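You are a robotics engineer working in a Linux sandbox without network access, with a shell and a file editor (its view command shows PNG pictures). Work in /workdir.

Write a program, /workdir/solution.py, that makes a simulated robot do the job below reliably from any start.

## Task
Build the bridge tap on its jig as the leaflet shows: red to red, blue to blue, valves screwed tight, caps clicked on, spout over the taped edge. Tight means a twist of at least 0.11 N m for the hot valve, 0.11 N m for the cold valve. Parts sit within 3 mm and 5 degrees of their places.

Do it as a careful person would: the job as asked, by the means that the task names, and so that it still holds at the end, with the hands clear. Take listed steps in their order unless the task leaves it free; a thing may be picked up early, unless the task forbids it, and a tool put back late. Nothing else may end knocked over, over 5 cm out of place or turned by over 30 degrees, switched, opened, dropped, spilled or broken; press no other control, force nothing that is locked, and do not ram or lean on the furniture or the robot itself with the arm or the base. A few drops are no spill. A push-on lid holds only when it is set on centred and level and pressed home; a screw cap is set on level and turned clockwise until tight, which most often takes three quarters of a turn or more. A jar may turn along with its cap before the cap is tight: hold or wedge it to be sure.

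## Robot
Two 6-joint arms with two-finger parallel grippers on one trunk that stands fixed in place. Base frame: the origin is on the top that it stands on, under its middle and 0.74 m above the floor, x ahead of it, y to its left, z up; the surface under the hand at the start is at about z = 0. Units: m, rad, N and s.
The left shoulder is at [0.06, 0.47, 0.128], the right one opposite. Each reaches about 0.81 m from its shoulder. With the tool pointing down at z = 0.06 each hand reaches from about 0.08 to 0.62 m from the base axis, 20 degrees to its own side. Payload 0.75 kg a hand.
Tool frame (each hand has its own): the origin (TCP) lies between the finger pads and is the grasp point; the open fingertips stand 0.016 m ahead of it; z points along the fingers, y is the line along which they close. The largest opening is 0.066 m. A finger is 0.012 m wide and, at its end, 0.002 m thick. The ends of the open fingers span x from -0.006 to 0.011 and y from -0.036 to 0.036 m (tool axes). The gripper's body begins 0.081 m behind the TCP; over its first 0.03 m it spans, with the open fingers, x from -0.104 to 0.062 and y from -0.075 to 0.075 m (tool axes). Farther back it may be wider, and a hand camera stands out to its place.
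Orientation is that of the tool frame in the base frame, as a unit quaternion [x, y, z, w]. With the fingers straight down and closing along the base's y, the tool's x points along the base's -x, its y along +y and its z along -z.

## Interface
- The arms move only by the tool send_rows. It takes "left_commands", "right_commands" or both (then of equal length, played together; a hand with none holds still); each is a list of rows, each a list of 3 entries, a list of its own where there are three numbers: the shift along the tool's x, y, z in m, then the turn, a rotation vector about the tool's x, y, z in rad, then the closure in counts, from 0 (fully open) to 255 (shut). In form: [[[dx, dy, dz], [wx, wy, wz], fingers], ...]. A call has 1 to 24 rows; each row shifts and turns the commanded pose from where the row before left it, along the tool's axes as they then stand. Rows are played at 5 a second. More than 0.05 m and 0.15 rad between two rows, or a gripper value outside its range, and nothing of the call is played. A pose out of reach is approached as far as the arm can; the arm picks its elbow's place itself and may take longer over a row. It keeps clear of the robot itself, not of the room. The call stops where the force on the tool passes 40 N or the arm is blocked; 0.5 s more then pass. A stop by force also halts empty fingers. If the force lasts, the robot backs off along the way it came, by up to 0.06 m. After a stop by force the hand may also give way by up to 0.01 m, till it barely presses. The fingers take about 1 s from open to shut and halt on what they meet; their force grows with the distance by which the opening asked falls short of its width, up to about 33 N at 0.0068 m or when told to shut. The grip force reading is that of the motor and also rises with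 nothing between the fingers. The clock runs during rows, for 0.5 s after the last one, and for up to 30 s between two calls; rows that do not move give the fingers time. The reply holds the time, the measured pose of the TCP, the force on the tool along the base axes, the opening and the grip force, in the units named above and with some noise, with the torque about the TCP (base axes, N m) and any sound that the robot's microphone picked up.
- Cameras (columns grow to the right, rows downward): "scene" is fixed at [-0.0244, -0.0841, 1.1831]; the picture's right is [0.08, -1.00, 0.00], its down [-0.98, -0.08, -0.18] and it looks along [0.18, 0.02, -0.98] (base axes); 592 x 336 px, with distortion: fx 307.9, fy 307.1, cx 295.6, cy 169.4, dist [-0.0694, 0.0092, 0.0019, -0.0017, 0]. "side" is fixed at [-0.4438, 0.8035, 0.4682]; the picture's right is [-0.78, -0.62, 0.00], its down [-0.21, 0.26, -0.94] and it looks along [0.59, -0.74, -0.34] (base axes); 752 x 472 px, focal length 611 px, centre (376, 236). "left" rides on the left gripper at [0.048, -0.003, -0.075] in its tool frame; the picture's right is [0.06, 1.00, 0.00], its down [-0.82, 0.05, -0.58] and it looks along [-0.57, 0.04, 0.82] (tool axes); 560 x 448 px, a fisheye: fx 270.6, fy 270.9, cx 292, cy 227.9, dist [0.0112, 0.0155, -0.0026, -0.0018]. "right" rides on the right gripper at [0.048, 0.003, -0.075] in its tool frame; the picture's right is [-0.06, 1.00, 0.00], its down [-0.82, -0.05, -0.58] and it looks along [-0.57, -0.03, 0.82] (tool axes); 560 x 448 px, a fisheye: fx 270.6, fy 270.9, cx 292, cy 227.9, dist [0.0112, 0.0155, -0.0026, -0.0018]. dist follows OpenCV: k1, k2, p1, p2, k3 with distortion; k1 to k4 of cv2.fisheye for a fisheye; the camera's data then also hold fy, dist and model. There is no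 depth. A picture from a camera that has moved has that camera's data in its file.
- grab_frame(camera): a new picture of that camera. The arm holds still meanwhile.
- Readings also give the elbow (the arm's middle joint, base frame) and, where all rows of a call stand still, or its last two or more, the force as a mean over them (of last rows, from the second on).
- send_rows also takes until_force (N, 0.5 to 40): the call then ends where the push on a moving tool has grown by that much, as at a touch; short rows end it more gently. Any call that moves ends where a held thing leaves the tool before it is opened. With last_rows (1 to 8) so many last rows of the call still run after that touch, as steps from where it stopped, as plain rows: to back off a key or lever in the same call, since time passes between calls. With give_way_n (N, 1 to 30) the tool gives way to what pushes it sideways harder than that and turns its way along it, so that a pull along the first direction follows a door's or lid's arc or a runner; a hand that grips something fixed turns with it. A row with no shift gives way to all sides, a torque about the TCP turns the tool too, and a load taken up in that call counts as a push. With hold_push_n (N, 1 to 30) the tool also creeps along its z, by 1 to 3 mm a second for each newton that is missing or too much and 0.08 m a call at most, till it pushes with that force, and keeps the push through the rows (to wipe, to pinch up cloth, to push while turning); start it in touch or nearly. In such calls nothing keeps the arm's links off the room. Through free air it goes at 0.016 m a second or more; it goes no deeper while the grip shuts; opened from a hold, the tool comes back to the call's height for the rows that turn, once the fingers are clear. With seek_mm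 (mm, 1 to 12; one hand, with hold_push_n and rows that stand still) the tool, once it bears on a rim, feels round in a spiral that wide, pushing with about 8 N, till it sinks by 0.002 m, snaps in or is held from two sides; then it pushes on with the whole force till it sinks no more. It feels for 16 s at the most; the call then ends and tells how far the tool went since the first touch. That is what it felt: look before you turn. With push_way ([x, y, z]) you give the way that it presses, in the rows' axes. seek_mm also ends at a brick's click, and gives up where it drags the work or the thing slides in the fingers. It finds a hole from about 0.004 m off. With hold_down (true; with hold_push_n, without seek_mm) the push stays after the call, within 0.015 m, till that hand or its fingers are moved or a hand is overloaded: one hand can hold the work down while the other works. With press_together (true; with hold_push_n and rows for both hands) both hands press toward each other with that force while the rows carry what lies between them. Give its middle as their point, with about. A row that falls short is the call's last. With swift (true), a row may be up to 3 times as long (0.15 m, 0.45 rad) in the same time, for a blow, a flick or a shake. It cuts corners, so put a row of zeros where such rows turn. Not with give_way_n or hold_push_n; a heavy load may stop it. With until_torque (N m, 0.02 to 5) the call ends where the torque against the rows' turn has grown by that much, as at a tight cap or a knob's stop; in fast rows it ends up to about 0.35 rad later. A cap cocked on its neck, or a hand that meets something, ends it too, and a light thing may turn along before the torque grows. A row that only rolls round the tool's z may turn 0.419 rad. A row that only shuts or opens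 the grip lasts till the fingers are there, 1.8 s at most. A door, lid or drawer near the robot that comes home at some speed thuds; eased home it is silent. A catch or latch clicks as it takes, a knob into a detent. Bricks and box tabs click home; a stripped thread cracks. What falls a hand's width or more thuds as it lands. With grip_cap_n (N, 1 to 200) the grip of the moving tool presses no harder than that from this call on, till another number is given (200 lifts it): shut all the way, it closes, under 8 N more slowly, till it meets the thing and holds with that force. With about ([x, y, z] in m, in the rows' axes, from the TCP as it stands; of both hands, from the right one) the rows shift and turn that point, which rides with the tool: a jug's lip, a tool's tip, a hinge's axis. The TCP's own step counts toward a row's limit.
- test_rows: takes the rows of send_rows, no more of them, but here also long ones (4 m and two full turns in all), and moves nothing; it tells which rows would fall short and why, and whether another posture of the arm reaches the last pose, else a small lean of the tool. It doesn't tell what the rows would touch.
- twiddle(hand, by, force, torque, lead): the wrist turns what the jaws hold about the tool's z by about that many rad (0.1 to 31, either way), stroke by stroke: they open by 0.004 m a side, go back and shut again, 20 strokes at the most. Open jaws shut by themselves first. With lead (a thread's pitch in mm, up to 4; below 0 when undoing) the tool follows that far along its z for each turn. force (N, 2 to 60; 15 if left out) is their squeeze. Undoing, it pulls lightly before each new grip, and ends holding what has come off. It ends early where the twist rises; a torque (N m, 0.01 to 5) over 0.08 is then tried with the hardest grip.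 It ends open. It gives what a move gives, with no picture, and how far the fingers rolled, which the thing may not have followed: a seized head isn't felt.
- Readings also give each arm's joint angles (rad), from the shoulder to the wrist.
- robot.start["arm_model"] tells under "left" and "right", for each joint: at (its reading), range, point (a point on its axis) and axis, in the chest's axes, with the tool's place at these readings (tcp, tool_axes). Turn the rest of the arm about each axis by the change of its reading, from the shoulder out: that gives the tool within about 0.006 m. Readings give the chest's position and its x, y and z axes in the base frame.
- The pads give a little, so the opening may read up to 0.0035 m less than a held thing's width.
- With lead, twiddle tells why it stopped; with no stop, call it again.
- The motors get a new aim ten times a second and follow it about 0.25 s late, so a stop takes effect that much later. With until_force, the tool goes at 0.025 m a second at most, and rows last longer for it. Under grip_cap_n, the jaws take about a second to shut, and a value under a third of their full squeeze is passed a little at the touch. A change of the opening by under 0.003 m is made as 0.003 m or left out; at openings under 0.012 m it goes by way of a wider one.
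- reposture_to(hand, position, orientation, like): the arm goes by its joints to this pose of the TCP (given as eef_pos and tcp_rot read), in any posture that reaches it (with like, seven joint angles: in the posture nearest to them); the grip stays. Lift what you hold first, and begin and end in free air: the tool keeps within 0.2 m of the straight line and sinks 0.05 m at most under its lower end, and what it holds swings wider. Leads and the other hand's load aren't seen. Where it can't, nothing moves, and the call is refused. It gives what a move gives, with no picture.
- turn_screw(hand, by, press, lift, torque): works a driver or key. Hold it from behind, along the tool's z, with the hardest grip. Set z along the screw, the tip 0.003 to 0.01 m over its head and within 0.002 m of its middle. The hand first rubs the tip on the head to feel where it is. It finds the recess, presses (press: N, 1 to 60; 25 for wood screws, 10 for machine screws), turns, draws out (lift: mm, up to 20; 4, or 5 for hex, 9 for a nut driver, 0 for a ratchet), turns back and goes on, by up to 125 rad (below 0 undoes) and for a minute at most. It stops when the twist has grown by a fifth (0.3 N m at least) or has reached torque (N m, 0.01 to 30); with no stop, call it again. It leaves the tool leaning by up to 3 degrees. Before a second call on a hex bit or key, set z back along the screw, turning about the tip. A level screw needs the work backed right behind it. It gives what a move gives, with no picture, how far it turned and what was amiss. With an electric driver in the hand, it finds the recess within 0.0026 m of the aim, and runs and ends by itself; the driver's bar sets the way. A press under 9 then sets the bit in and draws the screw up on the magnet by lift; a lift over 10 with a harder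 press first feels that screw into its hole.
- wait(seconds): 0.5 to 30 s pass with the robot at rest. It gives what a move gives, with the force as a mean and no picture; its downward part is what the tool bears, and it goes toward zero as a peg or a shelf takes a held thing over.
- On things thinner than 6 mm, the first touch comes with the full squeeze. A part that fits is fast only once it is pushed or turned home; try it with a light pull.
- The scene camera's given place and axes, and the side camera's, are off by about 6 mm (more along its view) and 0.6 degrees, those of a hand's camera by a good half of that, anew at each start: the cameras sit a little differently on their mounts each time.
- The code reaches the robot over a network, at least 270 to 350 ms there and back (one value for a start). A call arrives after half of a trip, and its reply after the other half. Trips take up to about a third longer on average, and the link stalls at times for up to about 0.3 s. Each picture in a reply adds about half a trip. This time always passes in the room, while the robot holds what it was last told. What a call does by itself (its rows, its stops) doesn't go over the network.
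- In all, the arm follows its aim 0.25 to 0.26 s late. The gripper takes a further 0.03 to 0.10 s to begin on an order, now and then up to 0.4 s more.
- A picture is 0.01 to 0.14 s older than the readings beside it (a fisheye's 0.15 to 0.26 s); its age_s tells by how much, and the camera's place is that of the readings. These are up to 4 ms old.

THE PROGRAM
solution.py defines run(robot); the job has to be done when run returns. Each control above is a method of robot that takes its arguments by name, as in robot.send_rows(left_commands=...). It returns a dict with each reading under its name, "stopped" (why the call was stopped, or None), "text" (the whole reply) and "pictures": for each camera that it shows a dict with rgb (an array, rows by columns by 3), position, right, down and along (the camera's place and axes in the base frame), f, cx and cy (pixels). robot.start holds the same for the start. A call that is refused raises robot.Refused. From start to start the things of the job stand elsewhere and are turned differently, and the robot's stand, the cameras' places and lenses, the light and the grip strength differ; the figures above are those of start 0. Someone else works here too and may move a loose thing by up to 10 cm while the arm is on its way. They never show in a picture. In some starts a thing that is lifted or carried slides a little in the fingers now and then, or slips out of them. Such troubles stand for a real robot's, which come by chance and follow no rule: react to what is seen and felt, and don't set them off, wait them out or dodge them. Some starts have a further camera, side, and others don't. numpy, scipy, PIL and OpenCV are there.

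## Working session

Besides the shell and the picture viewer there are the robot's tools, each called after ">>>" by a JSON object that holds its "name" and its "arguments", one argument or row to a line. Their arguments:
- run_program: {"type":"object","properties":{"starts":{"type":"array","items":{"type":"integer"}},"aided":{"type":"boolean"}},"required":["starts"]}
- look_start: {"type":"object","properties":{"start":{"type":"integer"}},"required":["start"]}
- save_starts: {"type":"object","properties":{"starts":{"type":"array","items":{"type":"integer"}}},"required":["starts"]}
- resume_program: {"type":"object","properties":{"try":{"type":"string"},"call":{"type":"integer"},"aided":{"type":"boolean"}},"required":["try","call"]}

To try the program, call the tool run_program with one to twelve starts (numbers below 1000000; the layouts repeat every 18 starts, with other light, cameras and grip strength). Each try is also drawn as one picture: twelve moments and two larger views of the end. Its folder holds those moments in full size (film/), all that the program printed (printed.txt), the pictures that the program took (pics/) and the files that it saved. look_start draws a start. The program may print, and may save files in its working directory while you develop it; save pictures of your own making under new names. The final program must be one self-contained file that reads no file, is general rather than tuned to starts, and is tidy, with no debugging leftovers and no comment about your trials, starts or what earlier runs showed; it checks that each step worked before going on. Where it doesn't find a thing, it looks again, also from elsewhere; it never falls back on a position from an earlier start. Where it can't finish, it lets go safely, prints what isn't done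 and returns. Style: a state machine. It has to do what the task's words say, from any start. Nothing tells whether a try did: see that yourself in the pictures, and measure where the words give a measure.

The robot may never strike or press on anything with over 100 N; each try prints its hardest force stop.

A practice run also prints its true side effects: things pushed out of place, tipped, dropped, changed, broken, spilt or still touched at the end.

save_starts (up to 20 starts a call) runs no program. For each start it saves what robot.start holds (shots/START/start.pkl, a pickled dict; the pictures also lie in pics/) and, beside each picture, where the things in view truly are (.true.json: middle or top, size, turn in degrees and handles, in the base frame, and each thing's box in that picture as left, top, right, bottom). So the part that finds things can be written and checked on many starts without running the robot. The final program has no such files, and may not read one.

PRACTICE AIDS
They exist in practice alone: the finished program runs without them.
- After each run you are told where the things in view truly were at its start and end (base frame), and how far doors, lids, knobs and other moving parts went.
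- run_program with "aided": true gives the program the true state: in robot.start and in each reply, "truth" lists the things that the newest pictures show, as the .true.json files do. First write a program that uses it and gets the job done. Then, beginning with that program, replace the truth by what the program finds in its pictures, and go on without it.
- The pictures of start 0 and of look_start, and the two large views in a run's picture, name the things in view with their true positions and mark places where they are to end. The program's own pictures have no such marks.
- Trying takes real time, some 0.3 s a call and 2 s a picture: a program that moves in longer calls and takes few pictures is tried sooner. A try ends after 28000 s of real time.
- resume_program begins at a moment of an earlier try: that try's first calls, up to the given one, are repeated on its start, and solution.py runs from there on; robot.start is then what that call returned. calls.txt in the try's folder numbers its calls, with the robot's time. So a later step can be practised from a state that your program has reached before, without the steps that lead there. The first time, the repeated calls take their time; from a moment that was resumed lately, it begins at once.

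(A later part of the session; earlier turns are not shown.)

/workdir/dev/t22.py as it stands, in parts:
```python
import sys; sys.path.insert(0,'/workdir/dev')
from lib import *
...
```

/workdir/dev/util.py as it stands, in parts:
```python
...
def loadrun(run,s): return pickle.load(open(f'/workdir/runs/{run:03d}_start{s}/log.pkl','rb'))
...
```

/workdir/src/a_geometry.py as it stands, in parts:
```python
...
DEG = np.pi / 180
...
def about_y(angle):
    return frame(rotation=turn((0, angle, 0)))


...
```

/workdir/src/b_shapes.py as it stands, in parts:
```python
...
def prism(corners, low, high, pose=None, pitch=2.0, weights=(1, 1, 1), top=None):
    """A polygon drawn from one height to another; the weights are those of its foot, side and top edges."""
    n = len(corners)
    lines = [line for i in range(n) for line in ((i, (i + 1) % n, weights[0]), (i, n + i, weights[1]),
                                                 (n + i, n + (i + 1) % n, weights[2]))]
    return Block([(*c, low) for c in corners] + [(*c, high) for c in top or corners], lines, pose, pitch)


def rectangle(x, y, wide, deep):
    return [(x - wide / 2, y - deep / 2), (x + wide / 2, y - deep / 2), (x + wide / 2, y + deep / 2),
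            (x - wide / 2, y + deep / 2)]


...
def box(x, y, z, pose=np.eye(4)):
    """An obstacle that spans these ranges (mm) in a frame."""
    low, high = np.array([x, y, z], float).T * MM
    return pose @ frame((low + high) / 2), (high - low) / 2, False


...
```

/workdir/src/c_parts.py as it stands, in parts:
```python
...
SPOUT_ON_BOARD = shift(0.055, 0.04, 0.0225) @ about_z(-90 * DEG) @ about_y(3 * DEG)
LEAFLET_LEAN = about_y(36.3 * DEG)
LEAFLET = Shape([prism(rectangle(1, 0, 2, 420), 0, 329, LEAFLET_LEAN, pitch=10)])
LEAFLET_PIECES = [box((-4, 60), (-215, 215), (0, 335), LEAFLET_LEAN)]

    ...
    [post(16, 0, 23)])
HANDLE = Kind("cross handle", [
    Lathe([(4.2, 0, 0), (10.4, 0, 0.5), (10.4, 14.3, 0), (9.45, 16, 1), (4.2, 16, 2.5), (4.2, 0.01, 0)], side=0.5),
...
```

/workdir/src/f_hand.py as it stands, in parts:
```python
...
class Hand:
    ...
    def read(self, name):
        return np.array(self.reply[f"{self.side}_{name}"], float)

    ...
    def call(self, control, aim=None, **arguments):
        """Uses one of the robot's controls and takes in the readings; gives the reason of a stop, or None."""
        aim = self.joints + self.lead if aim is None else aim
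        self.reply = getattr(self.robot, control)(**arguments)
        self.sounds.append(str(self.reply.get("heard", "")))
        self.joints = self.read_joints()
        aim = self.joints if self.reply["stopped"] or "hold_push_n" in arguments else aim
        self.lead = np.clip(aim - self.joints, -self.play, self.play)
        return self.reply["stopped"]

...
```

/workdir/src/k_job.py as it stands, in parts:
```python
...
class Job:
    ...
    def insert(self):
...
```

```bash
cd /workdir && python3 - <<'E'
import re
p='src/c_parts.py';s=open(p).read()
s=s.replace("LEAFLET_LEAN = about_y(36.3 * DEG)","LEAFLET_LEAN = about_y(30 * DEG)")
s=s.replace("prism(rectangle(1, 0, 2, 420), 0, 329, LEAFLET_LEAN, pitch=10)","prism(rectangle(0.2, 0, 0.4, 424), 0, 302.5, LEAFLET_LEAN, pitch=10)")
s=s.replace("box((-4, 60), (-215, 215), (0, 335), LEAFLET_LEAN)]","box((-4, 30), (-216, 216), (0, 308), LEAFLET_LEAN), box((110, 195), (-216, 216), (0, 180))]")
open(p,'w').write(s)
import sys; sys.path.insert(0,'/workdir/dev')
from util import *
for s in (25,27,28):
    L=loadrun(12,s)['log'];last={}
    for e in L:
        for t in e['truth'] or []:
            if t['name']=='cross handle' and t['centre'][2]>0.168 and t['centre'][2]<0.175:
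                k=round(t['centre'][1],1)
                if k in last and abs(last[k]-t['yaw'])>1: print(s,e['n'],e['tag'],k,last[k],t['yaw'],e.get('kw',{}).get('hold_push_n'),end=' | ')
                if k not in last or abs(last[k]-t['yaw'])>1: last[k]=t['yaw']
    print()
E
grep -A1 "plan:index cap" runs/012_start2[578]/trace.txt | grep tilt
```

```text
25 370 enter:cross handle (blue) 0.0 90.0 97.0 8 | 25 374 insert:cross handle (blue) -0.1 0.0 7.0 None | 25 451 enter:bearing ring -0.1 7.0 5.0 None | 25 451 enter:bearing ring 0.0 97.0 101.0 None | 
27 385 insert:cross handle (blue) 0.1 -179.0 -176.0 None | 27 425 insert:index cap (red) 0.1 -176.0 173.0 None | 27 427 approach:index cap (blue) 0.1 173.0 171.0 None | 27 428 approach:index cap (blue) 0.1 171.0 120.0 None | 27 447 insert:index cap (blue) -0.1 90.0 99.0 None | 
28 355 insert:cross handle (red) 0.1 -180.0 180.0 None | 
runs/012_start25/trace.txt-  right tilt 20 price 0.9 final True w 19+15
runs/012_start25/trace.txt-  right tilt 10 price 0.9 final True w 19+15
runs/012_start27/trace.txt-  right tilt 30 price 2.7 final True w 19+15
runs/012_start27/trace.txt-  right tilt 10 price 0.2 final True w 19+15
runs/012_start28/trace.txt-  right tilt 0 price 3.5 final False w 19+15
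runs/012_start28/trace.txt-  left tilt 0 price 0.2 final True w 19+15
runs/012_start28/trace.txt-  right tilt 10 price 0.2 final True w 19+15
```

```bash
cd /workdir && cat dev/fake.py | head -n 70; python3 - <<'E'
import sys; sys.path.insert(0,'/workdir/dev')
from lib import *
import re,glob
R={}
for f in glob.glob('/workdir/runs/012_*/trace.txt'):
    st=None
    for l in open(f):
        m=re.match(r'\[.*\] (\w+):',l)
        if m: st=m[1];first=True
        m=re.match(r'  #\d+ fit ([a-z ]+) ([\d.]+) n=(\d+)',l)
        if m and (m[1]=='assembly' or first):
            R.setdefault((m[1],st),[]).append(float(m[2]))
            if m[1]!='assembly': first=False
for k in sorted(R): v=np.sort(R[k]);print(k,len(v),v[:3],np.median(v).round(2),v[-1])
E
```

```text
"""a kinematic stand-in for catching plain errors before a real run"""
import pickle,json,glob,sys,numpy as np,time
from scipy.spatial.transform import Rotation as Ro
G={'__name__':'sol'};exec(compile(open('/workdir/solution.py').read(),'solution.py','exec'),G)
class Fake:
    class Refused(Exception): pass
    def __init__(s,n):
        s.start=pickle.load(open(f'/workdir/shots/{n}/start.pkl','rb'));T={}
        for f in glob.glob(f'/workdir/shots/{n}/pics/*.true.json'):
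            j=json.load(open(f))
            for t in (j if isinstance(j,list) else j['things']): T[(t['name'],tuple(t['centre']))]=t
        s.start['truth']=list(T.values());s.r=dict(s.start,stopped=None,pictures={});s.T={};s.M={};s.L={};s.turned=0
        for h in('left','right'):
            s.L[h]=G['Linkage'](s.start['arm_model'][h],np.array(s.start['chest position']))
            s.T[h]=A=s.L[h].forward(np.delete(s.r[h+'_joint angles'],2))
            p=s.start['pictures'][h];C=np.eye(4);C[:3,:3]=np.array([p['right'],p['down'],p['along']]).T;C[:3,3]=p['position'];s.M[h]=np.linalg.inv(A)@C
        s.q={h:s.L[h].solve(s.T[h]) for h in s.T}
    def send_rows(s,**k):
        job=JOB[0];stop=None;s.r.pop('heard',None)
        for h in('left','right'):
            assert len(k.get(h+'_commands',[]))<=24
            for a,b,c in k.get(h+'_commands',[]):
                assert np.linalg.norm(a)<=0.05 and (np.linalg.norm(b)<=0.15 or (abs(b[2])<=0.419 and not any(a) and not any(b[:2])))
                D=np.eye(4);D[:3,:3]=Ro.from_rotvec(b).as_matrix();D[:3,3]=a;s.T[h]=s.T[h]@D;s.r['time']+=0.2
                q=s.L[h].solve(s.T[h]);P=next(x for x in job.hands if x.side==h).play;s.q[h]=np.clip(s.q[h],q-P,q+P)
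                screwing=job.robot.tag.startswith('screw');s.turned*=screwing
                s.r[h+'_grip_width']=0.066*(1-c/255) if c<255 or job.robot.tag.startswith('click') else 0.0182 if screwing else job.move.pinch.width
                if screwing and c==255: s.turned+=b[2]
                s.r[h+'_wrist_torque']=[0,0,0.3*(s.turned>19)]
                if s.turned>19 and 'until_torque' in k: stop='torque';break
            if 'hold_push_n' in k and job.part.kind.name=='index cap': s.r['heard']='snap'
            if 'hold_push_n' in k and h+'_commands' in k and job.robot.tag.startswith('insert'): s.T[h]=G['shift'](z=job.step.rest-job.height())@s.L[h].forward(s.q[h]);s.q[h]=s.L[h].solve(s.T[h])
            A=s.L[h].forward(s.q[h]);s.r[h+'_eef_pos']=A[:3,3].tolist();s.r[h+'_joint angles']=np.insert(s.q[h],2,0).tolist()
        return dict(s.r,stopped=stop)
    def wait(s,**k): return dict(s.r)
    def grab_frame(s,camera):
        p=dict(s.start['pictures'][camera])
        if camera in s.T:
            C=s.L[camera].forward(s.q[camera])@s.M[camera];p.update(position=C[:3,3].tolist(),right=C[:3,0].tolist(),down=C[:3,1].tolist(),along=C[:3,2].tolist())
        return dict(pictures={camera:p},truth=s.start['truth'])
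JOB=[];_i=G['Job'].__init__
def init(self,robot): JOB.append(self);_i(self,robot)
G['Job'].__init__=init
G['_search']=lambda view,shape,guess,*a,**k:G['Fit'](guess,0.8,100)
G['Calibration'].add_fingers=G['Calibration'].add_jig=lambda *a:G['Fit'](np.eye(4),0.8)
if __name__=='__main__':
    import os;os.chdir('/tmp');t=time.time();G['run'](Fake(int(sys.argv[1])));print('cpu %.0f'%(time.time()-t))
('assembly', 'align') 71 [0.48 0.51 0.52] 0.69 0.95
('assembly', 'check') 64 [0.54 0.55 0.55] 0.7 0.85
('assembly', 'screw') 12 [0.66 0.67 0.67] 0.7 0.73
('base flange', 'align') 18 [0.76 0.77 0.77] 0.8 0.88
('base flange', 'approach') 15 [0.72 0.74 0.74] 0.76 0.88
('base flange', 'check') 14 [0.66 0.68 0.69] 0.72 0.87
('base flange', 'insert') 18 [0.14 0.5  0.54] 0.6 0.81
('bearing ring', 'align') 3 [0.69 0.74 0.75] 0.74 0.75
('bearing ring', 'approach') 3 [0.86 0.91 0.94] 0.91 0.94
('bearing ring', 'check') 3 [0.73 0.75 0.8 ] 0.75 0.8
('bearing ring', 'insert') 3 [0.51 0.52 0.53] 0.52 0.53
('cross handle', 'align') 8 [0.61 0.63 0.64] 0.66 0.7
('cross handle', 'approach') 29 [0.43 0.44 0.44] 0.49 0.63
('cross handle', 'check') 7 [0.47 0.49 0.5 ] 0.57 0.63
('cross handle', 'insert') 8 [0.5  0.51 0.55] 0.57 0.66
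('cross handle', 'set_down') 1 [0.63] 0.63 0.63
('index cap', 'align') 7 [0.72 0.74 0.75] 0.75 0.87
('index cap', 'approach') 7 [0.83 0.84 0.88] 0.9 0.94
('index cap', 'check') 6 [0.7  0.73 0.75] 0.79 0.84
('index cap', 'insert') 6 [0.66 0.73 0.75] 0.77 0.83
('index cap', 'set_down') 1 [0.81] 0.81 0.81
('spout', 'align') 3 [0.65 0.68 0.71] 0.68 0.71
('spout', 'approach') 3 [0.69 0.69 0.76] 0.69 0.76
('spout', 'check') 3 [0.62 0.72 0.73] 0.72 0.73
('spout', 'insert') 3 [0.62 0.67 0.67] 0.67 0.67
('tap body', 'align') 8 [0.41 0.63 0.68] 0.7 0.78
('tap body', 'approach') 8 [0.64 0.67 0.69] 0.71 0.83
('tap body', 'check') 7 [0.63 0.63 0.68] 0.71 0.73
('tap body', 'insert') 8 [0.36 0.65 0.66] 0.66 0.74
('valve', 'align') 12 [0.54 0.59 0.65] 0.67 0.75
('valve', 'approach') 15 [0.28 0.57 0.61] 0.72 0.78
('valve', 'check') 12 [0.48 0.53 0.57] 0.59 0.69
('valve', 'insert') 12 [0.5  0.53 0.55] 0.58 0.72
('valve', 'set_down') 2 [0.78 0.78] 0.78 0.78
('valve shroud', 'align') 12 [0.66 0.69 0.69] 0.8 0.88
('valve shroud', 'approach') 13 [0.13 0.67 0.71] 0.74 0.87
('valve shroud', 'check') 12 [0.46 0.54 0.58] 0.64 0.76
('valve shroud', 'insert') 12 [0.41 0.42 0.43] 0.56 0.64
```

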